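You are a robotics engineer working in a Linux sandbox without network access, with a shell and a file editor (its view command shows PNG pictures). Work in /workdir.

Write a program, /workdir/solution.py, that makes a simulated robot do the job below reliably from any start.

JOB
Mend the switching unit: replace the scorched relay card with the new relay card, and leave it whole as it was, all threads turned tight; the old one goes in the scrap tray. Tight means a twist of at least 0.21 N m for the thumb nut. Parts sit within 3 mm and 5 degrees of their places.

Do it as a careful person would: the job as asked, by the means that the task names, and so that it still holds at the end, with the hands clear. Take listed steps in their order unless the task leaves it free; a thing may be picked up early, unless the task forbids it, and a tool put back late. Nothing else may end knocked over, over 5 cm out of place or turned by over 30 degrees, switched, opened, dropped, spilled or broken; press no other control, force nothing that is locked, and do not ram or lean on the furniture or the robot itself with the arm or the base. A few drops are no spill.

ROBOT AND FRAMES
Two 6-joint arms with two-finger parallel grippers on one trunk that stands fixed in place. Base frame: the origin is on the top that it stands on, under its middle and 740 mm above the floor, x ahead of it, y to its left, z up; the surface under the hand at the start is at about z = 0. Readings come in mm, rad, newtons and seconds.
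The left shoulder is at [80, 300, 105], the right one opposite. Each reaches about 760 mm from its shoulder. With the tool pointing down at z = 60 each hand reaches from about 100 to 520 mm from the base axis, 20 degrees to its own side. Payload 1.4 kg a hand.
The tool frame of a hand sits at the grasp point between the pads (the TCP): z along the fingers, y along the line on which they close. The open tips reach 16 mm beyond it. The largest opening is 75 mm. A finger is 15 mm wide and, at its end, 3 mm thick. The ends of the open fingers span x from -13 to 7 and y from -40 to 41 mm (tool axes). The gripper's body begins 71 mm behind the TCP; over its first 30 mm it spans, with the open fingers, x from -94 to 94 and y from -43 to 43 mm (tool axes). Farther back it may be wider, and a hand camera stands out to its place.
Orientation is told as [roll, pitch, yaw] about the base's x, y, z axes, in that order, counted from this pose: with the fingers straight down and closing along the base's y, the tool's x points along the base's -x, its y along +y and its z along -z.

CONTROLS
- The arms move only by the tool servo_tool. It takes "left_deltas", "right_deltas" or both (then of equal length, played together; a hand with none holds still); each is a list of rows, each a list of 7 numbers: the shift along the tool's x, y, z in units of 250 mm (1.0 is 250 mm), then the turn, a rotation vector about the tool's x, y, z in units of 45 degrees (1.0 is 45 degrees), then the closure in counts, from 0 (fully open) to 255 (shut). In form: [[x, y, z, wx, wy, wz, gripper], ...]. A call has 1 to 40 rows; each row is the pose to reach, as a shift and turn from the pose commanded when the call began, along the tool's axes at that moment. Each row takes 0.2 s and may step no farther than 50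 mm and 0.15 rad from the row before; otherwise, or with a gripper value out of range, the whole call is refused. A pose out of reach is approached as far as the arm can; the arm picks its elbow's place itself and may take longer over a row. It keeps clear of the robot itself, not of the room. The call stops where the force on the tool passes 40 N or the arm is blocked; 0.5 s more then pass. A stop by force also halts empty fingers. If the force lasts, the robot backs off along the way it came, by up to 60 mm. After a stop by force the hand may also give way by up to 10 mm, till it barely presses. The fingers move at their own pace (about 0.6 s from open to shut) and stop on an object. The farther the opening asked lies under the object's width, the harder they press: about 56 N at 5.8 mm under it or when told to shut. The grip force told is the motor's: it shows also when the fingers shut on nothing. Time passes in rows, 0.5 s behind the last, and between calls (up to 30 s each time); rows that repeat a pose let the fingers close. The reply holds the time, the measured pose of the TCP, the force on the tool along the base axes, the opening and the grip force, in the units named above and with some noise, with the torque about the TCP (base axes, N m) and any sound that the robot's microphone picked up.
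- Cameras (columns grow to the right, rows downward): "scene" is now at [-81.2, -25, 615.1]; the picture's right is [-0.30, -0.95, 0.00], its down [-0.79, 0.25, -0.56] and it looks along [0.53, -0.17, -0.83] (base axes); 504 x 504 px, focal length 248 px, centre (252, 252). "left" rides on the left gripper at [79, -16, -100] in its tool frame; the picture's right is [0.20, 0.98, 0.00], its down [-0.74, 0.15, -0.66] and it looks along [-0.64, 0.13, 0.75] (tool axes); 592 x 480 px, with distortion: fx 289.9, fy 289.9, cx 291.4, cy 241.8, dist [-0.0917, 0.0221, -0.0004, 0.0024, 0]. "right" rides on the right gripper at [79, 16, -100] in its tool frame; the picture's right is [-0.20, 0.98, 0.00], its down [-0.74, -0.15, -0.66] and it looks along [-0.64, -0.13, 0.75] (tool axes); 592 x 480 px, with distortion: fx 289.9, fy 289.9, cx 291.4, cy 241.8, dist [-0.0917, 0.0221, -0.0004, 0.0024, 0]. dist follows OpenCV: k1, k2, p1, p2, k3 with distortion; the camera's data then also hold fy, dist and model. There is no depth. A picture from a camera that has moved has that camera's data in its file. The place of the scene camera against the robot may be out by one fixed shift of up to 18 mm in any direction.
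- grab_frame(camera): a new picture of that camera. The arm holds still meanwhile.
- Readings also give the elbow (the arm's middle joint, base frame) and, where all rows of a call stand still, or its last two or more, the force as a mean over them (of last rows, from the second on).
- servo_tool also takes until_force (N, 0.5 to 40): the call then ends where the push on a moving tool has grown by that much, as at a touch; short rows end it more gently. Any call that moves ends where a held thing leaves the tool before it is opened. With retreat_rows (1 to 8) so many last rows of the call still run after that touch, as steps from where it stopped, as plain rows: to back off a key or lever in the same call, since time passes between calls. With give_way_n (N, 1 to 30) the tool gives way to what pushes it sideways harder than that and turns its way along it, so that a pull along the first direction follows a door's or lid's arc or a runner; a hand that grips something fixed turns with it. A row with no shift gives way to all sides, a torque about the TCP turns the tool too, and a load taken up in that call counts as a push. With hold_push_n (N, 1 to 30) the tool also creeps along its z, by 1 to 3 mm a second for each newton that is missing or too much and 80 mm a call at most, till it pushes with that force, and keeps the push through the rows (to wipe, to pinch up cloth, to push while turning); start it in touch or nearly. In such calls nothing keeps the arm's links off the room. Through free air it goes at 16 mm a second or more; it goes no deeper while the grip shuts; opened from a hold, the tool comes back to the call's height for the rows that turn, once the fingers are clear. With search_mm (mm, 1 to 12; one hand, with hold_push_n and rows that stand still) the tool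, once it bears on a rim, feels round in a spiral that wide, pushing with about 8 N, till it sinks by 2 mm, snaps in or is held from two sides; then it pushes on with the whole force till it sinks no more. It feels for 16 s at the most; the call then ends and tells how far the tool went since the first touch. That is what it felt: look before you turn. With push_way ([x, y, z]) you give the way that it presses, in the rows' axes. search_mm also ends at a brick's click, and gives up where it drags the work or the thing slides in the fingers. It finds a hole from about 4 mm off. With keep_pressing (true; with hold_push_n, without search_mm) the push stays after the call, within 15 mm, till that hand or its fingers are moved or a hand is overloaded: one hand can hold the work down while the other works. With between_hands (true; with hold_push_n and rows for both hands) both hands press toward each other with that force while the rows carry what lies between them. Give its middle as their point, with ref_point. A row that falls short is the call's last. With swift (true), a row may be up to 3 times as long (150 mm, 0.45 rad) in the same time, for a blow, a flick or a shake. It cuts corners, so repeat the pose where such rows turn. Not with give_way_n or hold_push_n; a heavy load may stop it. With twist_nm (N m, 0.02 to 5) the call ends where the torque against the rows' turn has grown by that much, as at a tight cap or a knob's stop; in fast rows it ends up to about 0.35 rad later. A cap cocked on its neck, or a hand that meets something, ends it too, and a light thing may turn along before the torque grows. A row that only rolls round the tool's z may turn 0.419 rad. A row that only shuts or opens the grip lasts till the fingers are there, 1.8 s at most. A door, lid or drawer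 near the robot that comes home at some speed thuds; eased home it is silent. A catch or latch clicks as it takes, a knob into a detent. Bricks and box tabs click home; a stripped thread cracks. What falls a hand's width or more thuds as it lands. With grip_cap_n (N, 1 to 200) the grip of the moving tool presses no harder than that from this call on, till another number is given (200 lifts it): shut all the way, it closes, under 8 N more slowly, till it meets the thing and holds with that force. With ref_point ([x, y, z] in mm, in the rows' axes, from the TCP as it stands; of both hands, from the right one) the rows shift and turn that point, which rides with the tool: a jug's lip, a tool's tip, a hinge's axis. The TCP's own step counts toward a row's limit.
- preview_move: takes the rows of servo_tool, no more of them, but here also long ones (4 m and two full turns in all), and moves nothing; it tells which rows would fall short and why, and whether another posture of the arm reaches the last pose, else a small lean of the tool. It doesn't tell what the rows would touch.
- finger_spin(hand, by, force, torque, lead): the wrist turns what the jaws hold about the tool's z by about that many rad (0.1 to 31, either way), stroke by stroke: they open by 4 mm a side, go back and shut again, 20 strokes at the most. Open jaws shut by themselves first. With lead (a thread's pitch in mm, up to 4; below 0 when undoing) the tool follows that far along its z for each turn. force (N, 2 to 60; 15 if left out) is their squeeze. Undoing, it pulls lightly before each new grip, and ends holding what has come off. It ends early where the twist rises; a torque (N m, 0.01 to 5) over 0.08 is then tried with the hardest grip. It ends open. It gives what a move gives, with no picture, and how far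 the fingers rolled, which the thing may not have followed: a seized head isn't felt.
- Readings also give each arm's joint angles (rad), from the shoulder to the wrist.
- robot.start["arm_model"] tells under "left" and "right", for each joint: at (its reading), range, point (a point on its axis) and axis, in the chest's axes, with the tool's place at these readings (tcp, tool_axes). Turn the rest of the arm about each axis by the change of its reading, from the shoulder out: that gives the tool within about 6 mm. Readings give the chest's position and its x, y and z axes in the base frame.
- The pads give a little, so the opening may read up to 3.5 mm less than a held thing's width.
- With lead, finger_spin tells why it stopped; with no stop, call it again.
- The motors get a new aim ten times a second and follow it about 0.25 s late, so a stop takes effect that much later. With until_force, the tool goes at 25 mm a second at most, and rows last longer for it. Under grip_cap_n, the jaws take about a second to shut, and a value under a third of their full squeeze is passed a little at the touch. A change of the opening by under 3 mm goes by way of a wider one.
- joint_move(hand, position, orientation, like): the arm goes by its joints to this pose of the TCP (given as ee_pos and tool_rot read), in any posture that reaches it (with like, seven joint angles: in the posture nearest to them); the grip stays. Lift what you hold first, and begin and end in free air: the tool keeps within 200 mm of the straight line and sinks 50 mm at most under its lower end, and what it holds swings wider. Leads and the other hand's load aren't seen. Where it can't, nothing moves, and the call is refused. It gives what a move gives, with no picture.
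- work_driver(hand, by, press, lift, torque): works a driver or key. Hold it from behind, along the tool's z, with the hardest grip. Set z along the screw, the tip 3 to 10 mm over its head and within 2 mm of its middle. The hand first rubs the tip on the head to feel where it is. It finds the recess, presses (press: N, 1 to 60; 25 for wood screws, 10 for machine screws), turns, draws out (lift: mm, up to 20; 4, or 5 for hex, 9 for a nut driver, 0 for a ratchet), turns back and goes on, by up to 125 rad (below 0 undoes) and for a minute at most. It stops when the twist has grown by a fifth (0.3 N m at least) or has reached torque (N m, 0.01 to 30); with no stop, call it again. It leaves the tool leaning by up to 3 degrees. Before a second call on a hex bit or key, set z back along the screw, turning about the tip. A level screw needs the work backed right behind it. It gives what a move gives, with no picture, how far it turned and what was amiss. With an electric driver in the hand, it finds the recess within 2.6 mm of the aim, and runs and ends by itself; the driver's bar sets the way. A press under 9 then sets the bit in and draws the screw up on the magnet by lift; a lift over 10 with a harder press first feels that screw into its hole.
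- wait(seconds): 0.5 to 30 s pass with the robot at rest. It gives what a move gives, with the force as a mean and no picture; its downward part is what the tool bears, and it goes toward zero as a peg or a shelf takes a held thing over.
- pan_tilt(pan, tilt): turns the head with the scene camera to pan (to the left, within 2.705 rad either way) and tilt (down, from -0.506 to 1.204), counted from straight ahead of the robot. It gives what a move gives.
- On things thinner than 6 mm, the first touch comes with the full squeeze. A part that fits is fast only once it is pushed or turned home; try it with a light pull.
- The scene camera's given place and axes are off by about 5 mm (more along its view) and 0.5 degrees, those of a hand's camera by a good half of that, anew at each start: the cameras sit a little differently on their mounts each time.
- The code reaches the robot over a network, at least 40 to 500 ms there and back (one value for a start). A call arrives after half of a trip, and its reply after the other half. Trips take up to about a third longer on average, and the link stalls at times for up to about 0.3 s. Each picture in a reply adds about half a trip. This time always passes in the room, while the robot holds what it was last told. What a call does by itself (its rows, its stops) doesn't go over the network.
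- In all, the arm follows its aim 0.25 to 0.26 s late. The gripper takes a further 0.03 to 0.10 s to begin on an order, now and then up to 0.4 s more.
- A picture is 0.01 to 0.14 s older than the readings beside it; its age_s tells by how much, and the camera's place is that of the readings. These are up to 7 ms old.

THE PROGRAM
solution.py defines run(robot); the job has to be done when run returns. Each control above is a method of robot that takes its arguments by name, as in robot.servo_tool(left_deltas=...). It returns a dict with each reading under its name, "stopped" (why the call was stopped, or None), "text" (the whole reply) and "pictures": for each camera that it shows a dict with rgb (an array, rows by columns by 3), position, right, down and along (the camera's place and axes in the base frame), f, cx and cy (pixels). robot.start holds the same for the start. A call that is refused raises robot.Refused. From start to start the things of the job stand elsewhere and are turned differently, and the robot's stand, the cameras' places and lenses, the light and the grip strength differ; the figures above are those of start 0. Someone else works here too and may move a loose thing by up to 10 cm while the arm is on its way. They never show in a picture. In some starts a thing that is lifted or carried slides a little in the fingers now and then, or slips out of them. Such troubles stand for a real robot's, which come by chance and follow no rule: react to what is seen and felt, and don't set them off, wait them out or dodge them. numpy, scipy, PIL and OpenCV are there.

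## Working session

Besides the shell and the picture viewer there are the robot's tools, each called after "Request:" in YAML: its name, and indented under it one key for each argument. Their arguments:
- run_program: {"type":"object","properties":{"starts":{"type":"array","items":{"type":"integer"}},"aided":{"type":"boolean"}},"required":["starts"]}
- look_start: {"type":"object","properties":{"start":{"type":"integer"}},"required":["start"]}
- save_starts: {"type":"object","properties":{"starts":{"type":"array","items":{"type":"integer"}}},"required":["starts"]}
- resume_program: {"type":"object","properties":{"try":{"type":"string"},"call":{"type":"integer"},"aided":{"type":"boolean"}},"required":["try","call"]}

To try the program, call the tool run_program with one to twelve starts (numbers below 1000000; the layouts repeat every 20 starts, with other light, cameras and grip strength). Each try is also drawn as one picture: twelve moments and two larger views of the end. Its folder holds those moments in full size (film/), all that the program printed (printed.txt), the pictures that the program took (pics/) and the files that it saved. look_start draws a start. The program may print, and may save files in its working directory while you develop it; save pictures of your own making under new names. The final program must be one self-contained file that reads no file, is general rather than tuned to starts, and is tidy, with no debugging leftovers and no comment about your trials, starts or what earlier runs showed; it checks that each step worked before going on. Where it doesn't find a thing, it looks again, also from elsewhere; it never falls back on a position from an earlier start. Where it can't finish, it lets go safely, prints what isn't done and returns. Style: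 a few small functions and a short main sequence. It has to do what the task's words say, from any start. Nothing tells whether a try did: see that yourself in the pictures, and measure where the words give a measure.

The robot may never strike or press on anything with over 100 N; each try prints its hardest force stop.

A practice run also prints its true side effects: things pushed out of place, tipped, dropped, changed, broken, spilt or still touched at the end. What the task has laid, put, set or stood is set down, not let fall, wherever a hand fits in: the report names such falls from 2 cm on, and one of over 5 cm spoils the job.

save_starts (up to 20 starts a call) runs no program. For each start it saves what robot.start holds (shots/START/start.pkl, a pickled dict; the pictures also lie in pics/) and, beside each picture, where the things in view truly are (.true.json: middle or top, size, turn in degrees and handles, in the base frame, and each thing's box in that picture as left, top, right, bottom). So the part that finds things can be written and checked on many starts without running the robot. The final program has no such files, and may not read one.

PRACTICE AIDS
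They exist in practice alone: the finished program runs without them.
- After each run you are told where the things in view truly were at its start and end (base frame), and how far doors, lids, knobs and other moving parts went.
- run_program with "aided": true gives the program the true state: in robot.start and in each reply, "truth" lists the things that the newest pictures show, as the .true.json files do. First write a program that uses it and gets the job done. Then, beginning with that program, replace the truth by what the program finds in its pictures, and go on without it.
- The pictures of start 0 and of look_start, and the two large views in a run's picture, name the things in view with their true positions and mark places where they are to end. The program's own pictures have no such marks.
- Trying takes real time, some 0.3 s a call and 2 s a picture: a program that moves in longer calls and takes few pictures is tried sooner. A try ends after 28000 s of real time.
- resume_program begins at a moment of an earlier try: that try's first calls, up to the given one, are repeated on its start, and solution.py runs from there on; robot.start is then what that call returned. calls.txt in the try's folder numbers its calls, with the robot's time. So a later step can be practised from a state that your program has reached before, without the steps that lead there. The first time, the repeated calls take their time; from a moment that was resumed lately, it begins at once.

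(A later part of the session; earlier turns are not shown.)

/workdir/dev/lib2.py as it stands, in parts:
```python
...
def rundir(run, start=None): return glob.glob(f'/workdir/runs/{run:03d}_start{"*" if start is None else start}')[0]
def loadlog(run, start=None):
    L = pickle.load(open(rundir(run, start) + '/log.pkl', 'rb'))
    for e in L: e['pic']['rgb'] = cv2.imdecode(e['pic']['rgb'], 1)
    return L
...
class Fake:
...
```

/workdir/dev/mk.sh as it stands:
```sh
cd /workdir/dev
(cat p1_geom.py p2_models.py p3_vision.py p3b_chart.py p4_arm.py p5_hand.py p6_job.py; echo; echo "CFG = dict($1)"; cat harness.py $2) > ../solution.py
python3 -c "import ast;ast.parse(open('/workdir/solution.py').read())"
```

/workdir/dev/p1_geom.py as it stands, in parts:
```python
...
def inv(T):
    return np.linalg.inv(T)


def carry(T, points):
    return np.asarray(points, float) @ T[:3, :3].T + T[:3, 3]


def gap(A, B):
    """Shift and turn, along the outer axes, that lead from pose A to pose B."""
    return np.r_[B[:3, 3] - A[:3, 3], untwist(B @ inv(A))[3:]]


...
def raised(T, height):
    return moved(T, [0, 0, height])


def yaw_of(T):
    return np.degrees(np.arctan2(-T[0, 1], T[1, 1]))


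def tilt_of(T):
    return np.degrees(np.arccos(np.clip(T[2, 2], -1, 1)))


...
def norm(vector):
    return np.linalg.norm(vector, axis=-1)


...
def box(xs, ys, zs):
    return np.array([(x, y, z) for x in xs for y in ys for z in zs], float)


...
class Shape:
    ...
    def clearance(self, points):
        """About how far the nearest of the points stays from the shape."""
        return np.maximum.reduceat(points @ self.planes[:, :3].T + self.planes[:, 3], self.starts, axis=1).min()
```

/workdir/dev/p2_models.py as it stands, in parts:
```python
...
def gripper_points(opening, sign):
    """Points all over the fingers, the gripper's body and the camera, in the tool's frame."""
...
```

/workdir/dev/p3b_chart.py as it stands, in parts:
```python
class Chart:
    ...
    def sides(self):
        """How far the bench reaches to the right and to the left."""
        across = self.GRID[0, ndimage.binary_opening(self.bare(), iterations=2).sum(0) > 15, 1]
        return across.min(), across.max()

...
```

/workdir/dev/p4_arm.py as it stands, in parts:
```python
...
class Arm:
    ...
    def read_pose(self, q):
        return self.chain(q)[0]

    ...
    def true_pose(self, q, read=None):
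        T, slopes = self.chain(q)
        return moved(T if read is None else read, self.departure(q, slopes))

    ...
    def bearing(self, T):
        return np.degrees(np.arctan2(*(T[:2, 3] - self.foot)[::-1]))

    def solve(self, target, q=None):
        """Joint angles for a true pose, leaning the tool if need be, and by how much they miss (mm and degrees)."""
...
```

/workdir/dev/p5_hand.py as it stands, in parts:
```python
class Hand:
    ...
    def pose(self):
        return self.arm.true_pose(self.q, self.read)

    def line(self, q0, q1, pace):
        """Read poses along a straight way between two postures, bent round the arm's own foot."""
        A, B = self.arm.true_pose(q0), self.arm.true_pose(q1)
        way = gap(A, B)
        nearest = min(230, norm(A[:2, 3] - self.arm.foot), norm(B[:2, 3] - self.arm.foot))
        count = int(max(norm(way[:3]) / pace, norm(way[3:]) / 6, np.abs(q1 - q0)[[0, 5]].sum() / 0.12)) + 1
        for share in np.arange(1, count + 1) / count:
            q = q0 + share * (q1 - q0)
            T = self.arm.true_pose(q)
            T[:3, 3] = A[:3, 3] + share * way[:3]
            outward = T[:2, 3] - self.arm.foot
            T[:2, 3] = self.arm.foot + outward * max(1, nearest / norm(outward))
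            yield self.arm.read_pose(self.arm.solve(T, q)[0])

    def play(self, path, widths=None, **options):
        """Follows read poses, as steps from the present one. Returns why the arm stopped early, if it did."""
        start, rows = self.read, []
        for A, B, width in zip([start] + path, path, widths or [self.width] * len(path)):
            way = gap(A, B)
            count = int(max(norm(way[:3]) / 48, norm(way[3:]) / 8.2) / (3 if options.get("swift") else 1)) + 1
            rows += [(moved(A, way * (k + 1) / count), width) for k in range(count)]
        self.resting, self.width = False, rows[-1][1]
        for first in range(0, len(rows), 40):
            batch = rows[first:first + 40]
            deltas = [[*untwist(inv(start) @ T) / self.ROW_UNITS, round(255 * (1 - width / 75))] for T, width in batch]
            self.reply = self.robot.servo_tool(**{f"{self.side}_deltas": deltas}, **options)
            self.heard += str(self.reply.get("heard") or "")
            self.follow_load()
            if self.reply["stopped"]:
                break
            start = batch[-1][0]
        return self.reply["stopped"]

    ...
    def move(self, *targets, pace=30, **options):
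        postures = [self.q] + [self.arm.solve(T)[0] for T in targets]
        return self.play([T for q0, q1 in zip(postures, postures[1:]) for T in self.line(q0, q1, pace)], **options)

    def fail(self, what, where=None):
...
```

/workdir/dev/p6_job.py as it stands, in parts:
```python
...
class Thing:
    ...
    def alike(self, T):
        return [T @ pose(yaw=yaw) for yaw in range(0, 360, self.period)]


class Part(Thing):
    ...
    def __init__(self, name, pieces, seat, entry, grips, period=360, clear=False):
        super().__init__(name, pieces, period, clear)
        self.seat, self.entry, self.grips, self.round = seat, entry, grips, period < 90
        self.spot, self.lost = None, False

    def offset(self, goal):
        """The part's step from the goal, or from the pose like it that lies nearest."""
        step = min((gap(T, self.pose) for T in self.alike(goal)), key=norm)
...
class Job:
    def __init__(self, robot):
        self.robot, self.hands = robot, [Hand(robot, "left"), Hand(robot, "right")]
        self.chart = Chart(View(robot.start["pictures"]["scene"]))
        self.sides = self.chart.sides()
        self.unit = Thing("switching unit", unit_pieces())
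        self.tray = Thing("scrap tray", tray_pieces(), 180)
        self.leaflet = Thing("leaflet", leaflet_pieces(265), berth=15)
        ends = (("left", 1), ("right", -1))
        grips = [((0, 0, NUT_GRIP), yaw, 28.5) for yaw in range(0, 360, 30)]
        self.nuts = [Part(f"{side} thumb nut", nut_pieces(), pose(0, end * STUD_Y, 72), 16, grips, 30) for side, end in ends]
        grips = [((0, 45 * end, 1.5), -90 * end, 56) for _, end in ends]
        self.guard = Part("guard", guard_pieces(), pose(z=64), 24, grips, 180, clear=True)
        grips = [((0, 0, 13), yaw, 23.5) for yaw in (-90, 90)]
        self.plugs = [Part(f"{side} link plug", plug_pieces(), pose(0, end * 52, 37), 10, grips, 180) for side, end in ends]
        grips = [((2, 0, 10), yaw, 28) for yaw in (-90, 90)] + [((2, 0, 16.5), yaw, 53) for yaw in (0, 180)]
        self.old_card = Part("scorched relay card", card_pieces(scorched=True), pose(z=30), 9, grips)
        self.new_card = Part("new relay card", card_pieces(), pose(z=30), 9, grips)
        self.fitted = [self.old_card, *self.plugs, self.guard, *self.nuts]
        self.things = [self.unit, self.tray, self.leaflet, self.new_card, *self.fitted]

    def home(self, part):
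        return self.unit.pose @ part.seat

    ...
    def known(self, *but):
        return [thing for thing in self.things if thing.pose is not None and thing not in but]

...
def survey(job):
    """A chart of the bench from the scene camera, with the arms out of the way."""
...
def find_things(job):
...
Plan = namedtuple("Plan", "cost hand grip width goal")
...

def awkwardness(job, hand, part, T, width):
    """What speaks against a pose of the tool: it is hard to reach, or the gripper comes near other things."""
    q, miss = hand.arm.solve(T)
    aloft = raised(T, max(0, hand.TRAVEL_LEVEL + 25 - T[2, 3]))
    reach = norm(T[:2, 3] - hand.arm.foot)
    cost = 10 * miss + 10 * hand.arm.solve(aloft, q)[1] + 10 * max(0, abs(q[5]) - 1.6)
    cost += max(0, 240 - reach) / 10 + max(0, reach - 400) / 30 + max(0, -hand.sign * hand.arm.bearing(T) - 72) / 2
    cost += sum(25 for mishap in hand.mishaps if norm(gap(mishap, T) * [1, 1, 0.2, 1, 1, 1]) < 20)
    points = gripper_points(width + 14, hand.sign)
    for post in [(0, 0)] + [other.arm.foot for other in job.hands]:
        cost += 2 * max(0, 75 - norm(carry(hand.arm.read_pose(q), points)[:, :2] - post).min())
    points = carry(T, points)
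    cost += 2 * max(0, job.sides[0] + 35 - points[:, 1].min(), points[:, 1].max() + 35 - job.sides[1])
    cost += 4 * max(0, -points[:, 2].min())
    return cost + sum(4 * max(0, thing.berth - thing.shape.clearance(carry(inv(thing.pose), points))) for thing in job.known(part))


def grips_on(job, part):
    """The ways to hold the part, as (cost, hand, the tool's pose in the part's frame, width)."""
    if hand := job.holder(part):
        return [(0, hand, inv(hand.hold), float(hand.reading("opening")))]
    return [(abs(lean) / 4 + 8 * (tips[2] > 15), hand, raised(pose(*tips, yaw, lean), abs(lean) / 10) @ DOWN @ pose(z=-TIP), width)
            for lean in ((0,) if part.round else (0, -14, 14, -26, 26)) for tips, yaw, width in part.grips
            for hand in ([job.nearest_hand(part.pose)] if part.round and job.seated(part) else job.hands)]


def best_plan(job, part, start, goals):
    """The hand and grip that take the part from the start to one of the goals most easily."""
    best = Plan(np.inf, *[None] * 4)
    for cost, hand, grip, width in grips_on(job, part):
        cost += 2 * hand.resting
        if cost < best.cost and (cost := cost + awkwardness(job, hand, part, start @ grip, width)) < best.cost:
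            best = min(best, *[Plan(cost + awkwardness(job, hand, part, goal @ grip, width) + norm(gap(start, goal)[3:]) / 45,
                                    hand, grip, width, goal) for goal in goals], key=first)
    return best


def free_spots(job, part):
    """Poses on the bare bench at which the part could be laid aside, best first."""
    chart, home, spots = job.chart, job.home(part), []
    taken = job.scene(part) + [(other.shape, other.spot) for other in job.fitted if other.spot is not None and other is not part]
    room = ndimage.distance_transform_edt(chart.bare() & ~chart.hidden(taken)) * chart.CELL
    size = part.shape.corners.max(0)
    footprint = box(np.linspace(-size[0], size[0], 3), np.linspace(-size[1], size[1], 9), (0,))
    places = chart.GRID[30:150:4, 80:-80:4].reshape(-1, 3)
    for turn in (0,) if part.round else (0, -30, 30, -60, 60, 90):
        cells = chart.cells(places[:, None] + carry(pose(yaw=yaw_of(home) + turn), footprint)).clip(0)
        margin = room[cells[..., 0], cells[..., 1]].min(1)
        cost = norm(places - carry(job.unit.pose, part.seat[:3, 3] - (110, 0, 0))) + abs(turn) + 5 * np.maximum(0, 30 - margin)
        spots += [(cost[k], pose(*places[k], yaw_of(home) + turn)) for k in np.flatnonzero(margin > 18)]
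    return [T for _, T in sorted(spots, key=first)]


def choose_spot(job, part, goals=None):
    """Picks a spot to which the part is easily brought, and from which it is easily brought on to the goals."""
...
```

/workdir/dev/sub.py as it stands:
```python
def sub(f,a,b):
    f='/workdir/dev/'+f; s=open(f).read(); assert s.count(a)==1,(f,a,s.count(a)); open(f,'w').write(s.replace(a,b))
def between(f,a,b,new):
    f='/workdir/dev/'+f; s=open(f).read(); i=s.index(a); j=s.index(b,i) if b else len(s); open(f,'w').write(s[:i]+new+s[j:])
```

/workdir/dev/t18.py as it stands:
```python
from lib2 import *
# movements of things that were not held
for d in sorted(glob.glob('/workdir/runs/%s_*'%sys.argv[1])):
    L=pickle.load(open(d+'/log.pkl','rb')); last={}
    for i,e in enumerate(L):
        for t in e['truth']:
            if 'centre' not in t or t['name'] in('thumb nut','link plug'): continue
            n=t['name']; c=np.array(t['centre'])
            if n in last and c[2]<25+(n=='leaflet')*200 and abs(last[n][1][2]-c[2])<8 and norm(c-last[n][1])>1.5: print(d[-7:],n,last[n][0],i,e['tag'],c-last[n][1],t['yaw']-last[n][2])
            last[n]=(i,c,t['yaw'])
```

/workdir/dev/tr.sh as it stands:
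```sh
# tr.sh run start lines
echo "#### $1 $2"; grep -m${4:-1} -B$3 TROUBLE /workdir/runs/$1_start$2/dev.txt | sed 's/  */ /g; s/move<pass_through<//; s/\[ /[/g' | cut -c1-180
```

```bash
cd /workdir/dev; python3 t18.py 017 | cut -c1-200; for s in 4 31; do echo == $s; grep -n "==== step\|plan " /workdir/runs/017_start$s/dev.txt | sed 's/  */ /g' | cut -c1-170; done
```

```text
start31 leaflet 22 23 look<hover<lay_aside [19. 11.  0.] -6.0
_start4 leaflet 22 23 look<hover<lay_aside [ 57. -20.   0.] 11.0
_start4 leaflet 74 75 look<line_up<put_in [-20. 158.   0.] -11.0
_start7 clear guard 75 76 survey<charts<search<search [-2.  3.  0.] -1.0
== 4
1:==== step 0 find_things call 0 real 3 cpu 1
14:==== step 1 get_bearings call 6 real 72 cpu 15
27:==== step 2 get_bearings call 15 real 82 cpu 16
41:==== step 3 lay_aside left thumb nut call 25 real 93 cpu 17
109: plan left thumb nut 4.6 right [-0. 0. 19. 0. 0. 0.] [138. 0. 0. 0. 0. 90.2]
122:==== step 4 lay_aside right thumb nut call 95 real 155 cpu 19
190: plan right thumb nut 6.0 right [-0. 0. 19. 0. 0. 0.] [138. -84. 0. 0. 0. 60.2]
204:==== step 5 lay_aside guard call 166 real 232 cpu 29
213: plan guard 3.4 right [ -0. -45. 16.3 0. 0. 90. ] [ 378. -420. 0. 0. 0. -149.8]
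241:==== step 6 lay_aside left link plug call 190 real 256 cpu 31
250: plan left link plug 4.6 left [ -0. 3.6 28.8 0. -14. -90. ] [138. 72. 0. 0. 0. 0.2]
276:==== step 7 lay_aside right link plug call 212 real 278 cpu 35
285: plan right link plug 8.1 right [-0. -0. 27.8 0. 0. 90. ] [ 138. -156. 0. 0. 0. 0.2]
312:==== step 8 scrap scorched relay card call 235 real 305 cpu 39
329: plan scorched relay card 9.3 right [ 2. -0. 24.8 0. 0. 90. ] [ 202. -427.2 4. -0. -0. 178.7]
361:==== step 9 put_in new relay card call 261 real 371 cpu 50
369: plan new relay card 33.8 left [ 2. -0. 31.3 0. 0. 180. ] [ 246.1 -101.8 30. 0. 0. 0.2]
420:==== step 10 put_in left link plug call 296 real 429 cpu 58
426: plan left link plug 7.2 left [ -0. 6.5 28.9 0. -26. -90. ] [245.9 -49.8 37. 0. 0. 0.2]
471:==== step 11 put_in right link plug call 326 real 466 cpu 63
478: plan right link plug 8.1 right [-0. -0. 27.8 0. 0. 90. ] [ 246.2 -153.8 37. 0. 0. 0.2]
516:==== step 12 put_in guard call 352 real 494 cpu 67
522: plan guard 3.4 right [ -0. -45. 16.3 0. 0. 90. ] [ 246.1 -101.8 64. 0. 0. 0.2]
563:==== step 13 screw_on left thumb nut call 380 real 521 cpu 69
569: plan left thumb nut 3.3 right [ -0. 0. 19. 0. 0. -30.] [245.8 -3.8 72. 0. 0. 30.2]
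690:==== step 14 screw_on right thumb nut call 476 real 606 cpu 74
696: plan right thumb nut 4.0 right [-0. 0. 19. 0. 0. 0.] [ 246.4 -199.8 72. 0. 0. 60.2]
818:==== step 15 <lambda> call 573 real 694 cpu 80
== 31
1:==== step 0 find_things call 0 real 2 cpu 1
14:==== step 1 get_bearings call 6 real 79 cpu 17
27:==== step 2 get_bearings call 15 real 91 cpu 18
41:==== step 3 lay_aside left thumb nut call 25 real 102 cpu 19
106: plan left thumb nut 8.2 left [-0. 0. 19. 0. 0. 0.] [114. 120. 0. 0. 0. 0.1]
120:==== step 4 lay_aside right thumb nut call 93 real 169 cpu 21
188: plan right thumb nut 8.6 right [-0. 0. 19. 0. 0. 0.] [ 258. -264. 0. 0. 0. 30.1]
201:==== step 5 lay_aside guard call 163 real 247 cpu 30
210: plan guard 7.3 left [ -0. 48.6 17.3 0. -14. -90. ] [318. 300. 0. 0. 0. 60.1]
235:==== step 6 lay_aside left link plug call 184 real 273 cpu 34
244: plan left link plug 0.8 right [-0. -0. 27.8 0. 0. 90. ] [150. -84. 0. 0. 0. 0.1]
269:==== step 7 lay_aside right link plug call 205 real 298 cpu 37
278: plan right link plug 8.2 right [-0. -0. 27.8 0. 0. 90. ] [ 114. -144. 0. 0. 0. 30.1]
301:==== step 8 scrap scorched relay card call 224 real 334 cpu 42
318: plan scorched relay card 3.8 right [ 2. -0. 24.8 0. 0. 90. ] [ 322.5 -379.4 4. -0. -0. -161.2]
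353:==== step 9 put_in new relay card call 253 real 396 cpu 52
360: plan new relay card 3.4 right [ 2. -0. 24.8 0. 0. 90. ] [248.4 -81.7 30. -0. 0. 0.1]
412:==== step 10 put_in left link plug call 288 real 449 cpu 59
418: plan left link plug 0.8 right [-0. -0. 27.8 0. 0. 90. ] [248.3 -29.7 37. -0. 0. 0.1]
453:==== step 11 put_in right link plug call 310 real 476 cpu 63
459: plan right link plug 8.3 right [-0. -0. 27.8 0. 0. 90. ] [ 248.5 -133.7 37. -0. 0. 0.1]
495:==== step 12 put_in guard call 333 real 506 cpu 66
502: plan guard 7.1 left [ -0. 48.6 17.3 0. -14. -90. ] [248.4 -81.7 64. -0. 0. 0.1]
553:==== step 13 screw_on left thumb nut call 368 real 541 cpu 70
559: plan left thumb nut 5.9 left [-0. 0. 19. 0. 0. 0.] [248.3 16.3 72. -0. 0. 0.1]
700:==== step 14 screw_on right thumb nut call 474 real 646 cpu 76
707: plan right thumb nut 5.4 right [-0. 0. 19. 0. 0. 0.] [ 248.6 -179.7 72. 0. 0. 30.1]
813:==== step 15 <lambda> call 560 real 732 cpu 82
```

View /workdir/runs/017_start4/film.png

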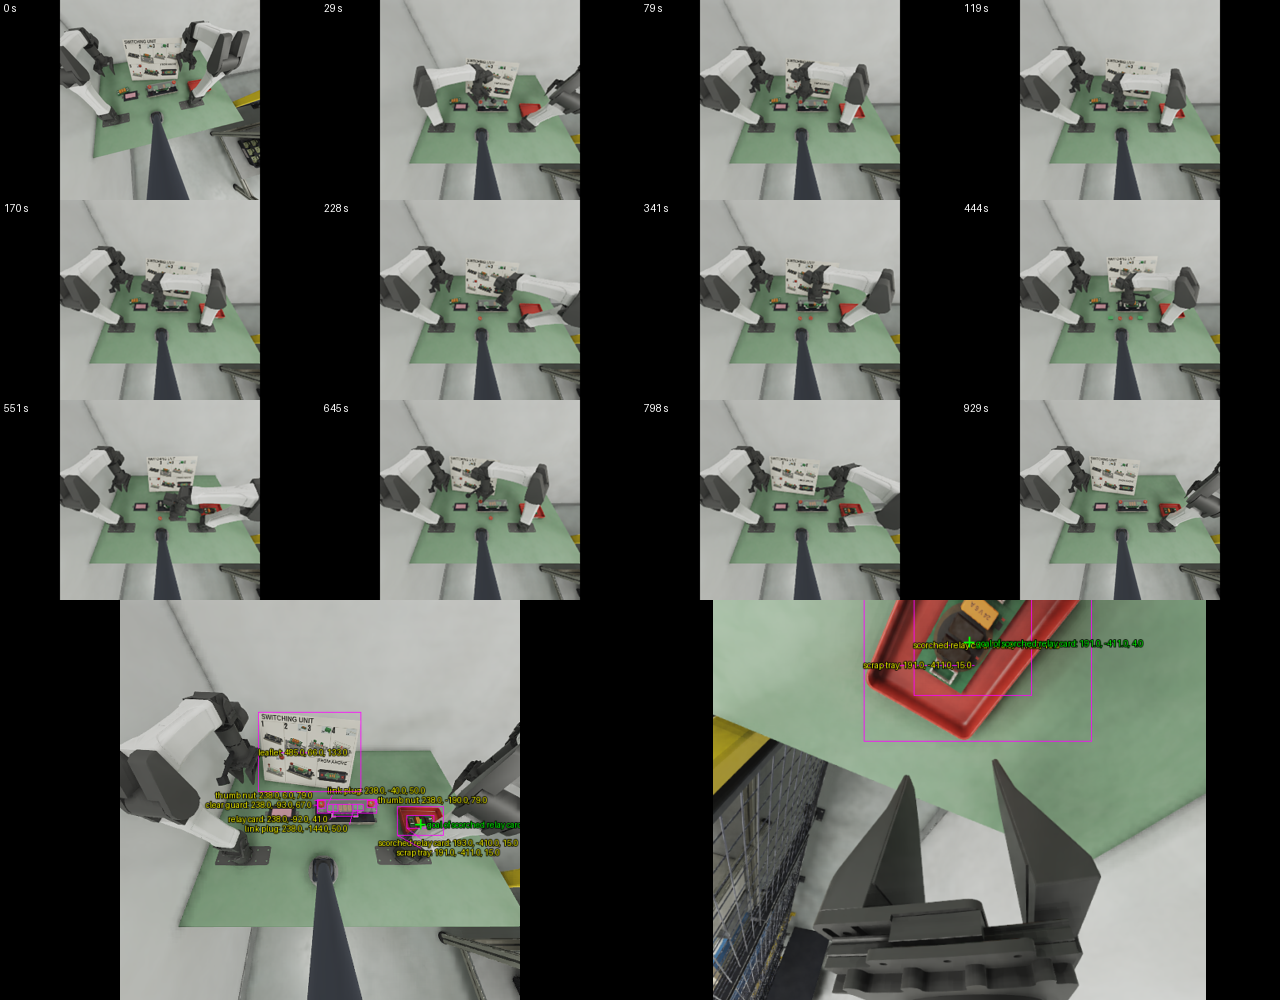

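```bash
cd /workdir/dev; f() { sed 's/  */ /g; s/move<pass_through<//; s/\[ /[/g' | cut -c1-190; }; sed -n '1,13p;214,240p' /workdir/runs/017_start4/dev.txt | f; echo; sed -n '516,540p' /workdir/runs/017_start4/dev.txt | f; echo; sed -n '210,228p' /workdir/runs/017_start31/dev.txt | f
```

```text
==== step 0 find_things call 0 real 3 cpu 1
1 pan_tilt 
2 t4 L rest 6 [291.5 264.5 169.3 -0.1 -0.4 -8.5] F [4.3, 0.5, 2.2] Mz -0.09 op 75.1 
3 t6 R rest 9 [215.7 -470.8 168.4 -0.1 -0.4 -47.8] F [-2.9, 3.5, -2.9] Mz -0.04 op 75.2 
4 PIC 0 scene survey<charts<locate<find
 unit q0.78 n561 innov [0.2 3.7 -0. -0. -0. -0.2]
 leaflet q0.91 n669 [116.5 35.3 0. 0. -0. -10. ] d [-3.5 -0.2 -0. -0. -0. 0.1] err [-93.5 15.3 -0.5] true yaw -10.0 tilt 0
5 PIC 1 scene survey<charts<locate<find
 unit q0.91 n453 innov [-0.2 0.4 -0.2 -0. -0. 0. ]
 scrap tray q0.55 n188 [-44.8 -325.6 -0. 0. -0. -1.5] d [-7.8 -1.5 -0. 0. 0. -1.3] err [2.2 -6.6 -0. ] true yaw -2.0 tilt 0
6 PIC 2 scene survey<charts<locate<find
 unit q0.91 n455 innov [-0.2 0.4 -0.2 -0. -0. 0. ]
 new relay card q0.68 n192 [54.6 331.9 0. -0. -0. 10.8] d [-0.2 -0.8 -0. -0. -0. 1. ] err [-3.4 1.9 -1.4] true yaw 193.0 tilt 4
172 t332 R go 3 [246.1 -148.9 95.9 0.3 0.2 90.4] F [1.1, 0.9, 1.3] Mz -0.03 op 74.9 
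173 t333 R go 1 [248.1 -146.1 92. 0.3 0.3 90.4] F [0.2, 0.3, 1.7] Mz 0.0 op 74.9 
174 t333 R go 1 [247.7 -146.1 92. 0.4 0.1 90.2] F [0.9, 1.6, 0.9] Mz 0.01 op 74.9 
175 PIC 21 right look<reach_round<pick<lay_aside
 unit q0.87 n452 innov [-0.5 0.6 0.2 -0. -0. 0.3]
 guard q0.98 n233 [1.2 0.1 63. 0.2 0.3 -0.1] d [0.2 0. -0.3 0.1 0.1 -0.1] err [0.3 0. -1. ] true yaw 0.0 tilt 0
176 t335 R go 2 [247.6 -147. 80.5 0.1 -0.2 90.2] F [0.6, 0.7, 0.9] Mz -0.01 op 74.9 
177 t336 R go 1 [247.5 -147.3 79.7 0.1 -0.2 90.2] F [0.3, 1.1, 0.4] Mz 0.01 op 74.9 
178 t337 R jaws<take_hold<pick 1 [247.3 -147.1 79.7 0.1 -0.2 90. ] F [0.1, -0.6, 0.8] Mz 0.03 op 55.4 
179 PIC 22 right look<take_hold<pick<lay_aside
 guard q0.99 n214 [1.1 0.2 62.8 -0. 0.3 -0.1] d [-0.1 0.1 -0.2 -0.2 -0. -0. ] err [0.1 0.2 -1.2] true yaw 0.0 tilt 0
 unit q0.85 n421 innov [-0.1 0. -0.3 -0. -0. -0.1]
180 t340 R go 7 [247.4 -146.8 108.1 0.5 0.3 89.7] F [0.6, -0.1, -1.8] Mz 0.02 op 55.4 
181 t341 R go 2 [247.5 -147.6 113.2 0.2 -0.2 89.8] F [-2.0, -2.2, -4.2] Mz -0.06 op 55.4 
182 t346 R travel 26 [354.5 -378.3 122.7 0.4 0.2 -59.3] F [-1.5, 1.8, -1.5] Mz -0.03 op 55.4 
183 t348 R go 5 [356.1 -380.1 56.5 0.1 0.2 -59.8] F [1.6, -1.1, 0.8] Mz 0.03 op 55.4 
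184 PIC 23 right look<hover<lay_aside
 guard q0.82 n184 [132. -317.9 38.2 -1. 0.2 -149.8] d [0. 0. -1.1 0.5 0.3 0.2] err [1.1 0.1 -0.8] true yaw 210.0 tilt 1
 unit q0.00 n0 innov [-0. 0. 0. 0. -0. -0.]
185 t350 R go 4 [353.5 -382.8 23.6 -0.5 -1.3 -60.2] F [0.1, -0.3, -0.3] Mz 0.06 op 55.4 
186 t350 R go 1 [354.5 -380.4 23.3 -0.4 -1. -60.1] F [-0.3, -0.7, -1.0] Mz 0.02 op 55.4 
187 t352 R move<set_down<lay_aside 7 [355.4 -380.2 17.8 -0.3 -1. -60.1] F [0.5, -0.1, 0.5] Mz 0.0 op 55.4 stopped in row 7 (right hand): the force on the tool changed by as much as was asked
188 t353 R jaws<let_go<set_down 1 [355.5 -380.3 17.8 -0.3 -1. -60.1] F [-0.6, 0.3, -0.1] Mz 0.01 op 71.3 
189 t355 R let_go 3 [355.8 -380.4 44.1 -0.2 -1.1 -60.1] F [-1.3, -0.6, -1.8] Mz -0.03 op 71.3 
190 PIC 24 right look<set_down<lay_aside
 unit q0.00 n0 innov [0. -0. 0. 0. 0. -0.]
 guard q0.85 n235 [129.8 -318.1 1.2 0.4 -0.1 -150.1] d [-1.4 0.3 1.2 -0.4 -0.1 -0. ] err [0.8 0.9 1.2] true yaw 210.0 tilt 0

==== step 12 put_in guard call 352 real 494 cpu 67
353 t578 R travel 26 [353.3 -380.3 117.9 0. -0.2 -60. ] F [1.8, -0.6, -0.1] Mz 0.07 op 75.0 
354 t580 R go 4 [356.7 -379.5 69.5 0.1 -0.2 -59.9] F [-5.0, 0.5, 1.0] Mz 0.05 op 75.0 
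355 PIC 72 right look<close_look<pick<put_in
 unit q0.00 n0 innov [-0. 0. 0. -0. -0. -0.]
 guard q0.90 n252 [131.6 -318.1 0.1 0.2 0.8 -150.1] d [1.7 0.1 -1.2 0.6 -0.7 -0. ] err [2.5 0.9 0. ] true yaw 210.0 tilt 0
 plan guard 3.4 right [-0. -45. 16.3 0. 0. 90. ] [246.1 -101.8 64. 0. 0. 0.2]
356 t581 R go 3 [354.7 -380.2 28.4 0.1 -0.3 -60. ] F [1.1, -0.8, 1.8] Mz 0.01 op 75.0 
357 t582 R go 1 [354.6 -380.1 27.5 0.5 0.1 -59.9] F [-1.6, -0.4, -0.5] Mz 0.0 op 75.0 
358 t583 R go 1 [356.8 -380.4 30.4 0.7 -0.2 -59.9] F [-4.0, 1.9, -1.6] Mz 0.02 op 75.0 
359 PIC 73 right look<reach_round<pick<put_in
 unit q0.00 n0 innov [0. 0. 0. -0. -0. -0.]
 guard q0.88 n215 [130.1 -318.1 0.3 0.1 0.6 -150.2] d [-1.5 -0.1 0.2 0. 0.2 -0. ] err [1.1 0.8 0.3] true yaw 210.0 tilt 0
360 t584 R go 2 [355.7 -381.3 20.7 1. -0.6 -60. ] F [-0.5, 1.2, 0.9] Mz -0.01 op 75.0 
361 t585 R go 1 [353.8 -382.2 15.8 0.7 -0.1 -60.1] F [-0.2, -0.3, 2.2] Mz -0.01 op 75.0 
362 t586 R go 1 [354.2 -380.7 16.1 0.7 -0. -60. ] F [-2.2, -0.5, -0.3] Mz -0.02 op 75.0 
363 t587 R jaws<take_hold<pick 1 [353.4 -381.4 15.8 0.6 -0.1 -60. ] F [-2.1, 1.5, 0.7] Mz -0.03 op 55.3 
364 PIC 74 right look<take_hold<pick<put_in
 guard q0.90 n198 [129.8 -319.1 0.2 0.3 0.6 -149.4] d [-0.3 -0.9 -0.1 -0.2 -0. 0.7] err [1.8 0.9 0.2] true yaw 210.0 tilt 0
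 unit q0.00 n0 innov [-0. 0. 0. -0. -0. -0.]
365 t589 R go 7 [351.3 -380.1 43.3 -0.1 0.5 -60. ] F [0.4, 0.3, -2.2] Mz 0.03 op 55.3 
366 t590 R go 2 [354.3 -381.1 49.1 0.5 0.2 -60.1] F [-1.7, 0.1, -2.3] Mz 0.01 op 55.3 
367 t597 R travel 28 [244. -150.4 122. -0.7 0.7 89.3] F [-0.6, -2.1, -2.6] Mz -0.02 op 55.3 
368 t598 R go 1 [247.7 -146.5 117.6 -0.2 0.6 89.7] F [-0.1, -0.9, 0.5] Mz -0.06 op 55.3 
369 PIC 75 right look<line_up<put_in

 plan guard 7.3 left [-0. 48.6 17.3 0. -14. -90. ] [318. 300. 0. 0. 0. 60.1]
169 t363 L go 3 [247.6 -32.8 93.2 -0.1 -13.7 -90. ] F [1.7, -4.2, 3.4] Mz 0.02 op 75.0 
170 PIC 21 left look<reach_round<pick<lay_aside
 unit q0.81 n429 innov [-1. -0.4 -0.4 0.1 0.2 -0.3]
 guard q0.92 n245 [-0. -0.4 63.5 -0.1 0.1 -0. ] d [-0. -0.1 -0.3 -0. 0.1 -0. ] err [-0. -0.4 -0.5] true yaw 0.0 tilt 0
171 t365 L go 2 [247.3 -32.6 78.7 -0.2 -14. -90.2] F [0.3, -2.8, 2.6] Mz 0.06 op 75.0 
172 t366 L go 1 [247.5 -33.8 80.5 -0.2 -14.1 -89.8] F [-0.9, 1.2, -1.5] Mz -0.01 op 75.0 
173 t368 L jaws<take_hold<pick 1 [247.9 -34.1 80.6 -0.3 -14.3 -89.7] F [-0.4, -0.1, -0.3] Mz 0.02 op 54.9 
174 PIC 22 left look<take_hold<pick<lay_aside
 guard q0.77 n213 [-0.2 0.7 63.9 0.3 0.2 0.4] d [-0.2 1.1 0.4 0.4 0.1 0.5] err [-0.2 0.7 -0.1] true yaw 0.0 tilt 0
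 unit q0.71 n352 innov [0.3 -0.7 -0.1 -0.1 0.1 -0.1]
175 t371 L go 7 [248.3 -32.7 111.3 -0.7 -13.6 -89.6] F [-0.3, -0.5, -3.9] Mz 0.02 op 54.9 
176 t374 L travel 13 [277.1 322.7 117.1 -0.7 -14.8 -30. ] F [3.7, -0.8, 3.8] Mz -0.03 op 54.9 
177 t376 L go 5 [277.1 321.9 55.9 -0.7 -14.5 -30. ] F [0.0, 0.1, 0.7] Mz -0.04 op 54.9 
178 PIC 23 left look<hover<lay_aside
 guard q0.83 n203 [69.9 379.5 34.4 3.9 0.8 59.8] d [0.1 -0.3 -5.1 1.8 3.4 -0.3] err [-4.8 0.4 0.4] true yaw 60.0 tilt 4
 unit q0.88 n19 innov [4.7 -0.2 1.4 -0.5 -0.3 0. ]
179 t378 L go 4 [273.1 323.9 24.1 0.4 -17.7 -29.9] F [1.3, 1.1, 0.9] Mz 0.02 op 54.9 
180 t379 L go 1 [275.9 324.2 24.1 0.2 -18.6 -30.1] F [-2.0, 0.6, -2.6] Mz -0.02 op 54.9 
```

```bash
cd /workdir/dev; sh tr.sh 017 7 14; grep -A32 -m1 TROUBLE /workdir/runs/017_start7/dev.txt | sed 's/  */ /g; s/move<pass_through<//; s/\[ /[/g' | cut -c1-190
```

```text
#### 017 7
363 t568 L go 1 [225.1 141.5 29.7 -0.6 -0.2 -89.8] F [0.7, -3.1, 0.5] Mz 0.06 op 74.8 
364 t568 L go 1 [223.9 140. 29.7 -0.6 -0.2 -90. ] F [0.8, -0.4, -1.2] Mz -0.04 op 74.8 
365 PIC 74 left look<reach_round<pick<put_in
 unit q0.96 n170 innov [0.9 0.7 -0.2 0. 0.1 0.1]
 guard q0.69 n167 [-118.2 1. -0.1 -0.5 0.6 -0.3] d [0. 0.4 -0. -0. 0. -0. ] err [-0.1 0. -0.1] true yaw 0.0 tilt 0
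366 t570 L go 2 [224.9 139.2 18.9 -0.2 -1. -89.9] F [0.0, -0.4, 1.7] Mz -0.02 op 74.8 
367 t571 L go 1 [223.6 140.8 15.5 -0.7 -0.5 -89.8] F [-0.1, -0.6, 0.9] Mz -0.06 op 74.8 
368 t572 L jaws<take_hold<pick 1 [223.1 140.4 15.6 -0.7 -0.3 -89.8] F [0.8, 0.1, 0.9] Mz 0.01 op 55.6 
369 PIC 75 left look<take_hold<pick<put_in
 guard q0.70 n154 [-118.6 1. -1.1 -0.4 0.7 0.1] d [-0.4 0.1 -0.9 0.1 0.1 0.5] err [0.5 0.1 -1.1] true yaw 0.0 tilt 0
 unit q0.95 n135 innov [0.2 -0.5 0.1 0. -0.1 -0. ]
370 t575 L go 7 [222. 140.8 44.1 -1. 0.2 -89.7] F [0.0, 0.4, -1.5] Mz -0.01 op 55.6 
371 t576 L go 2 [223. 139.5 49.7 -0.9 -0.1 -89.7] F [-3.4, 1.7, -3.8] Mz -0.08 op 55.6 
372 t578 L travel 8 [264.6 136.9 124.3 0.2 -1. -90.3] F [-0.1, -0.4, -0.3] Mz -0.01 op 0.2 stopped in row 7 (left hand): the held thing left the tool; the commanded pose is now the
!!!! TROUBLE the guard slipped out of the fingers
!!!! TROUBLE the guard slipped out of the fingers
==== step 12 put_in guard call 372 real 475 cpu 59
!!!! SEARCH guard
373 t583 L rest 24 [225.7 457.8 172.6 0.4 -2.7 42.8] F [-4.9, -4.3, -4.3] Mz -0.05 op 0.2 
374 PIC 76 scene survey<charts<search<search
 unit q0.94 n563 innov [-0. -0.1 0.1 0. -0. -0. ]
375 t592 L travel 24 [224.4 145.4 119. -0.2 0.1 -89. ] F [3.2, -1.6, 2.3] Mz -0.03 op 74.9 
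376 t593 L go 4 [224. 144.5 68.1 0.2 -0.3 -90. ] F [-0.1, -0.7, 1.6] Mz 0.03 op 74.9 
377 PIC 77 left look<close_look<search<search
 unit q0.98 n294 innov [-0.6 0. -0.1 -0.1 0.1 0. ]
 guard q0.63 n175 [-121. 3.5 0.1 -0.5 0.5 -0.7] d [-1. -0.9 0.1 -0.5 0.5 -0.2] err [0.1 -0.5 0.1] true yaw -1.0 tilt 0
 plan guard 1.6 left [-0. 45. 16.3 0. 0. -90. ] [342. 95.6 64. -0. 0. 0.5]
378 t595 L go 3 [221.3 142.1 30.5 -0.3 -0.5 -90.5] F [0.1, 0.3, 1.5] Mz 0.0 op 74.9 
379 PIC 78 left look<reach_round<pick<put_in
 unit q0.95 n165 innov [0.5 -0.2 0.2 0.1 -0.1 -0. ]
 guard q0.72 n174 [-120.7 3.3 -0.2 -0.6 0.7 -0.7] d [0.3 -0.2 -0.3 -0.2 0.2 0. ] err [0.4 -0.7 -0.2] true yaw -1.0 tilt 0
380 t596 L go 2 [221.5 142. 17.1 -0.7 -0.2 -90.4] F [-1.0, 0.1, 1.2] Mz 0.02 op 74.9 
381 t597 L go 1 [221.3 142.7 15.7 -0.8 -0.5 -90.3] F [1.1, -1.3, 1.3] Mz 0.0 op 74.8 
382 t599 L jaws<take_hold<pick 1 [223.8 142. 15.4 -0.1 -0.7 -90.3] F [-1.0, -1.1, 0.9] Mz 0.0 op 55.1 
383 PIC 79 left look<take_hold<pick<put_in
 guard q0.64 n127 [-120.2 4.3 3.4 -0.3 0.5 -0.9] d [0.5 1. 3.6 0.3 -0.2 -0.3] err [-0.2 0.3 3.4] true yaw -1.0 tilt 0
 unit q0.97 n140 innov [-0.3 -0.6 -0. 0.1 -0. -0.1]
384 t601 L go 7 [219.6 145.8 43.9 -0.9 0.3 -90.3] F [-1.1, 0.2, -2.7] Mz -0.01 op 55.1 
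385 t602 L go 2 [223.3 139.7 50. -0.3 -1.2 -90.3] F [-2.0, 1.6, -1.4] Mz -0.03 op 55.1 
386 t604 L travel 8 [343.5 139.1 119.3 0.5 -1. -89.5] F [-4.5, 2.1, -2.8] Mz 0.04 op 55.1 
387 t605 L go 1 [341.9 139.6 113.3 0.2 -0.6 -89.6] F [0.5, 0.2, -0.1] Mz -0.04 op 55.1 
388 PIC 80 left look<line_up<put_in
 guard q0.83 n170 [-0.2 0.8 97.8 -0.1 0.4 -0.2] d [1.3 -0.1 -3.4 -0. 0.2 -0.1] err [-0.1 -0.2 -0.2] true yaw 0.0 tilt 0
 unit q0.68 n370 innov [-0.4 -0.2 -0.1 0. 0.1 -0. ]
389 t606 L go 1 [340.2 138.7 102.7 0.4 -0.1 -89.2] F [-3.4, 4.0, -1.6] Mz -0.07 op 55.1 
390 t607 L go 1 [342.4 138.1 103.8 0.5 -0.3 -89.2] F [-1.9, 1.4, -2.6] Mz 0.03 op 55.1 
391 t608 L go 1 [342.6 138.3 102.8 0.6 -0.5 -89.3] F [2.4, -2.0, 0.9] Mz -0.02 op 55.1 
392 PIC 81 left look<line_up<put_in
```

```bash
cd /workdir/dev; cat sub.py; cat lib2.py; cat t13.py; cat show.py; cat e6.py | head -40
```

```text
def sub(f,a,b):
    f='/workdir/dev/'+f; s=open(f).read(); assert s.count(a)==1,(f,a,s.count(a)); open(f,'w').write(s.replace(a,b))
def between(f,a,b,new):
    f='/workdir/dev/'+f; s=open(f).read(); i=s.index(a); j=s.index(b,i) if b else len(s); open(f,'w').write(s[:i]+new+s[j:])
import os, pickle, glob, json, sys, time
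os.environ['OMP_NUM_THREADS']=os.environ['OPENBLAS_NUM_THREADS']='1'
_d = os.path.dirname(os.path.abspath(__file__))
for _f in sorted(glob.glob(_d+'/p[0-9]*.py'), key=lambda f: f.replace('_', ' ')):
    exec(compile(open(_f).read(), _f, 'exec'))
np.set_printoptions(precision=2, suppress=True, linewidth=200, legacy='1.25')
_s=open(_d+'/lib.py').read()
exec(_s[_s.index('def readpose'):_s.index('def bundle')]); exec(_s[_s.index('def loadlog'):])
def things(s):
    T={}
    for c in ('scene','left','right'):
        for t in json.load(open(f'/workdir/shots/{s}/pics/000_{c}.true.json'))['things']:
            if 'centre' in t: T[t['name']]=t
    return T

def rundir(run, start=None): return glob.glob(f'/workdir/runs/{run:03d}_start{"*" if start is None else start}')[0]
def loadlog(run, start=None):
    L = pickle.load(open(rundir(run, start) + '/log.pkl', 'rb'))
    for e in L: e['pic']['rgb'] = cv2.imdecode(e['pic']['rgb'], 1)
    return L
class Dbg:
    def __init__(s, d): s.debug = d
import copy
_h=open(_d+'/harness.py').read(); exec(_h[_h.index('def restore'):_h.index('_fit_thing =')])
def short(T): return np.r_[T[:3, 3], Rotation.from_matrix(T[:3, :3]).as_euler('xyz', degrees=True)]
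class Fake:
    Refused = KeyError
    def __init__(s, d): s.start = pickle.load(open(d + '/start.pkl', 'rb'))
    def grab_frame(s, camera): return {'pictures': {camera: s.pic}}
def replay(run, start):
    d = rundir(run, start); fake = Fake(d); job = Job(fake); L = loadlog(run, start)
    def at(i):
        e = L[i]; restore(job, copy.deepcopy(e['state'])); fake.pic = e['pic']
        return job.hands[e['side'] == 'right']
    return job, L, at
from lib2 import *
class R:
    def __init__(s,st): s.start=st
    def pan_tilt(s,**k): pass
    def grab_frame(s,camera): return s.start
def charts(job,thing): yield survey(job)
for s in map(int,sys.argv[1].split(',')):
    t0=time.time(); job=Job(R(pickle.load(open(f'/workdir/shots/{s}/start.pkl','rb'))))
    for h in job.hands: h.resting=True
    try: find_things(job)
    except Trouble as t: print(s,t); continue
    out=''
    for p in (*job.nuts,job.guard,*job.plugs):
        choose_spot(job,p); c,h,g,w,e=best_plan(job,p,p.pose,p.alike(p.spot)); out+=' | %d,%d,%d c%d %s%d'%(*p.spot[:2,3],round(yaw_of(p.spot)),c,h.side[0],round(180-tilt_of(g))); p.pose=e
    for p,G in ((job.old_card,job.tray.alike(raised(job.tray.pose,4))),(job.new_card,[job.home(job.new_card)]),(job.new_card,[job.home(job.new_card)@pose(yaw=180)])):
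        c,h,g,w,e=best_plan(job,p,p.pose,G); out+=' | c%d %s%d w%d'%(c,h.side[0],round(180-tilt_of(g)),w)
        if p is job.old_card: p.pose=e
    out+=' ||'; job.new_card.pose=job.home(job.new_card)
    for p in (*job.plugs,job.guard,*job.nuts):
        out+=' %d'%best_plan(job,p,p.pose,p.alike(job.home(p)) if p.round else [job.home(p)]).cost; p.pose=job.home(p)
    print(s,out,'%.0fs'%(time.time()-t0),flush=True)
from lib2 import *
# show.py run start idx... [s=scale] [nofit]
a=sys.argv[1:]; L=loadlog(int(a[0]),int(a[1])); sc=float(next((x[2:] for x in a if x.startswith('s=')),1))
crop=next(([int(v) for v in x[2:].split(',')] for x in a if x.startswith('c=')),None)
idx=[int(x) for x in a[2:] if x.lstrip('-').isdigit()]
ims=[draw(View(L[i]['pic']),[] if 'nofit' in a else [Dbg(d) for d in L[i]['fits']],sc,crop) for i in idx]
for im,i in zip(ims,idx): cv2.putText(im,str(i),(5,18),0,0.6,(255,255,0),2)
sheet(ims,min(len(ims),int(next((x[2:] for x in a if x.startswith('n=')),2))))

def search_test(job, part):
    hand = next(h for h in job.hands if h.load)
    look(job, hand)
    down = hand.pose[:3, :3].T @ [0, 0, -1]
    hand.play([hand.read] * 2, search_mm=4, hold_push_n=8, push_way=list(down))
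    note(hand.reply['text'][:500])
    look(job, hand)
    hand.play([hand.read] * 2)
    let_go(hand)
    hand.go(raised(hand.pose, 25), within=5)
    look(job, hand)
def extra(job, steps):
    return [(search_test, job.nuts[0])]
```

```bash
cd /workdir/dev; python3 - <<'E'
from sub import *
between('p5_hand.py','    def line(self, q0, q1, pace):','    def play(','''    def way(self, q0, q1, pace):
        """True poses, each with a posture near it, along a straight way that is bent round the arm's own foot."""
        A, B = self.arm.true_pose(q0), self.arm.true_pose(q1)
        step = gap(A, B)
        nearest = min(230, norm(A[:2, 3] - self.arm.foot), norm(B[:2, 3] - self.arm.foot))
        count = int(max(norm(step[:3]) / pace, norm(step[3:]) / 6, np.abs(q1 - q0)[[0, 5]].sum() / 0.12)) + 1
        for share in np.arange(1, count + 1) / count:
            q = q0 + share * (q1 - q0)
            T = self.arm.true_pose(q)
            T[:3, 3] = A[:3, 3] + share * step[:3]
            outward = T[:2, 3] - self.arm.foot
            T[:2, 3] = self.arm.foot + outward * max(1, nearest / norm(outward))
            yield T, q

''')
sub('p5_hand.py','''        return self.play([T for q0, q1 in zip(postures, postures[1:]) for T in self.line(q0, q1, pace)], **options)
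''','''        way = [point for q0, q1 in zip(postures, postures[1:]) for point in self.way(q0, q1, pace)]
        return self.play([self.arm.read_pose(self.arm.solve(T, q)[0]) for T, q in way], **options)
''')
sub('p6_job.py','''        self.spot, self.lost = None, False
''','''        self.spot, self.lost = None, False
        size = self.shape.corners.max(0)
        self.footprint = box(np.linspace(-size[0], size[0], 3), np.linspace(-size[1], size[1], 9), (0,))
''')
sub('p6_job.py','''    size = part.shape.corners.max(0)
    footprint = box(np.linspace(-size[0], size[0], 3), np.linspace(-size[1], size[1], 9), (0,))
''','')
sub('p6_job.py','+ turn), footprint))','+ turn), part.footprint))')
sub('p6_job.py','berth=15)','berth=20)')
between('p6_job.py','def awkwardness(','def grips_on(','''def crowding(job, part, points):
    """How much too near the points come to the robot's posts, the bench's ends, the bench and the things on it."""
    cost = sum(2 * max(0, 80 - norm(points[:, :2] - post).min()) for post in [(0, 0)] + [hand.arm.foot for hand in job.hands])
    cost += 2 * max(0, job.sides[0] + 35 - points[:, 1].min(), points[:, 1].max() + 35 - job.sides[1])
    cost += 4 * max(0, -points[:, 2].min())
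    return cost + sum(4 * max(0, thing.berth - thing.shape.clearance(carry(inv(thing.pose), points))) for thing in job.known(part))


def awkwardness(job, hand, part, T, width):
    """What speaks against a pose of the tool: it is hard to reach, it failed before, or the gripper has no room."""
    q, miss = hand.arm.solve(T)
    aloft = raised(T, max(0, hand.TRAVEL_LEVEL + 25 - T[2, 3]))
    reach = norm(T[:2, 3] - hand.arm.foot)
    cost = 10 * miss + 10 * hand.arm.solve(aloft, q)[1] + 10 * max(0, abs(q[5]) - 1.6)
    cost += max(0, 240 - reach) / 10 + max(0, reach - 400) / 30 + max(0, -hand.sign * hand.arm.bearing(T) - 72) / 2
    cost += sum(25 for mishap in hand.mishaps if norm(gap(mishap, T) * [1, 1, 0.2, 1, 1, 1]) < 20)
    return cost + crowding(job, part, carry(T, gripper_points(width + 14, hand.sign)))


def sweep(job, hand, part, grip, *ends):
    """How much too near the part swings to anything tall while it is carried from one pose to another."""
    postures = [hand.arm.solve(raised(T, hand.TRAVEL_LEVEL - T[2, 3]) @ grip)[0] for T in ends]
    return crowding(job, part, np.vstack([carry(T @ inv(grip), part.footprint) for T, _ in hand.way(*postures, 30)]))


''')
between('p6_job.py','def best_plan(','def free_spots(','''def best_plan(job, part, start, goals):
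    """The hand and grip that take the part from the start to one of the goals most easily."""
    best = Plan(np.inf, *[None] * 4)
    for cost, hand, grip, width in grips_on(job, part):
        cost += 2 * hand.resting
        if cost < best.cost and (cost := cost + awkwardness(job, hand, part, start @ grip, width)) < best.cost:
            for goal in goals:
                total = cost + awkwardness(job, hand, part, goal @ grip, width) + norm(gap(start, goal)[3:]) / 45
                if total < best.cost and (total := total + sweep(job, hand, part, grip, start, goal)) < best.cost:
                    best = Plan(total, hand, grip, width, goal)
    return best


''')
E
sed -i 's/    def pan_tilt(s,\*\*k): pass/    def pan_tilt(s,**k): pass\n    Refused=KeyError/' t13.py
cat > t22.py <<'E'
# offline planning from the first scene picture of earlier runs
from lib2 import *
def charts(job,thing): yield survey(job)
for a in sys.argv[1:]:
    run,s=map(int,a.split(':')); t0=time.time(); d=rundir(run,s); fake=Fake(d); fake.pan_tilt=lambda **k:0; job=Job(fake); fake.pic=loadlog(run,s)[0]['pic']
    for h in job.hands: h.resting=True
    try: find_things(job)
    except Trouble as t: print(s,t); continue
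    out=''
    for p in (*job.nuts,job.guard,*job.plugs):
        choose_spot(job,p); c,h,g,w,e=best_plan(job,p,p.pose,p.alike(p.spot)); out+=' | %d,%d,%d c%d %s%d'%(*p.spot[:2,3],round(yaw_of(e)),c,h.side[0],round(180-tilt_of(g))); p.pose=e
    for p,G in ((job.old_card,job.tray.alike(raised(job.tray.pose,4))),(job.new_card,[job.home(job.new_card)]),(job.new_card,[job.home(job.new_card)@pose(yaw=180)])):
        c,h,g,w,e=best_plan(job,p,p.pose,G); out+=' | c%d %s%d w%d'%(c,h.side[0],round(180-tilt_of(g)),w)
        if p is job.old_card: p.pose=e
    out+=' ||'; job.new_card.pose=job.home(job.new_card)
    for p in (*job.plugs,job.guard,*job.nuts):
        out+=' %d'%best_plan(job,p,p.pose,p.alike(job.home(p)) if p.round else [job.home(p)]).cost; p.pose=job.home(p)
    print(s,out,'%.0fs'%(time.time()-t0),flush=True)
E
(python3 t22.py 17:4 17:31 17:25 17:20 17:29 17:34 > o0 2>&1 &  python3 t22.py 17:28 17:23 17:33 17:12 17:26 17:7 > o1 2>&1; wait); cat o0 o1
```

```text
4  | 138,108,0 c8 r0 | 270,-300,0 c7 r0 | 126,-60,0 c16 r26 | 198,72,0 c5 r14 | 210,-288,0 c11 r0 | c11 r0 w28 | c7 l14 w28 | c32 l0 w53 || 5 11 16 5 7 28s
31  | 114,120,0 c7 l0 | 258,-264,0 c7 r0 | 126,-48,0 c15 r26 | 366,-108,0 c5 r14 | 366,-180,0 c2 r0 | c5 r0 w28 | c11 r26 w28 | c9 l14 w28 || 5 2 15 7 7 38s
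25  | 138,36,0 c2 l0 | 378,-216,0 c3 r0 | 150,-132,0 c7 l14 | 138,96,0 c8 l14 | 366,-132,0 c2 r0 | c3 r0 w28 | c16 r26 w28 | c26 l14 w53 || 8 2 7 2 3 21s
20  | 138,108,0 c5 l0 | 378,-192,0 c4 r0 | 138,-60,0 c8 r14 | 198,84,0 c5 l14 | 210,-288,0 c10 r0 | c2 r0 w28 | c8 l14 w28 | c16 l14 w53 || 5 10 8 5 4 22s
29  | 174,180,0 c9 l0 | 174,-156,0 c7 r0 | 174,12,0 c2 l0 | 102,108,0 c12 r14 | 102,-132,0 c12 l14 | c10 r14 w28 | c10 l0 w28 | c10 l0 w28 || 12 12 2 9 7 20s
34  | 114,120,0 c7 l0 | 198,-96,0 c2 r0 | 198,72,0 c3 l0 | 198,240,0 c10 l0 | 138,-84,0 c8 l14 | c12 r14 w28 | c3 l0 w28 | c12 l0 w53 || 10 8 3 7 2 21s
28  | 150,108,0 c4 l0 | 162,24,60 c4 l0 | 234,96,0 c2 l0 | 162,180,0 c10 l0 | 162,-48,0 c2 l0 | c12 r26 w28 | c14 l0 w53 | c7 l0 w28 || 10 2 2 4 4 20s
23  | 258,132,0 c2 l0 | 258,-48,0 c2 r0 | 186,36,0 c2 l0 | 258,72,0 c2 l0 | 258,12,0 c6 l14 | c9 r14 w28 | c15 l14 w53 | c4 l0 w28 || 2 6 2 2 2 16s
33  | 234,168,0 c4 l0 | 234,-168,0 c4 r0 | 234,0,0 c3 l0 | 162,60,0 c2 l0 | 162,-48,0 c4 r0 | c6 r14 w28 | c8 l14 w28 | c104 l0 w53 || 2 4 3 4 4 17s
12  | 222,132,0 c2 l0 | 150,-132,0 c6 r0 | 222,-36,0 c2 r0 | 150,24,0 c5 l14 | 150,-72,0 c2 r0 | c13 r14 w28 | c8 l14 w28 | c75 l0 w53 || 5 2 2 2 6 18s
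26  | 234,216,1 c6 l0 | 234,-120,1 c2 r0 | 222,48,1 c2 l0 | 150,96,1 c3 l0 | 150,-12,1 c5 r14 | c7 r14 w28 | c6 l0 w28 | c8 l0 w28 || 3 5 2 6 2 17s
7  | 234,264,0 c8 l0 | 234,-72,0 c3 r0 | 222,96,0 c3 l0 | 150,144,0 c8 l0 | 150,48,0 c4 l0 | c11 r26 w28 | c11 l0 w53 | c4 l0 w28 || 8 4 3 8 3 15s
```

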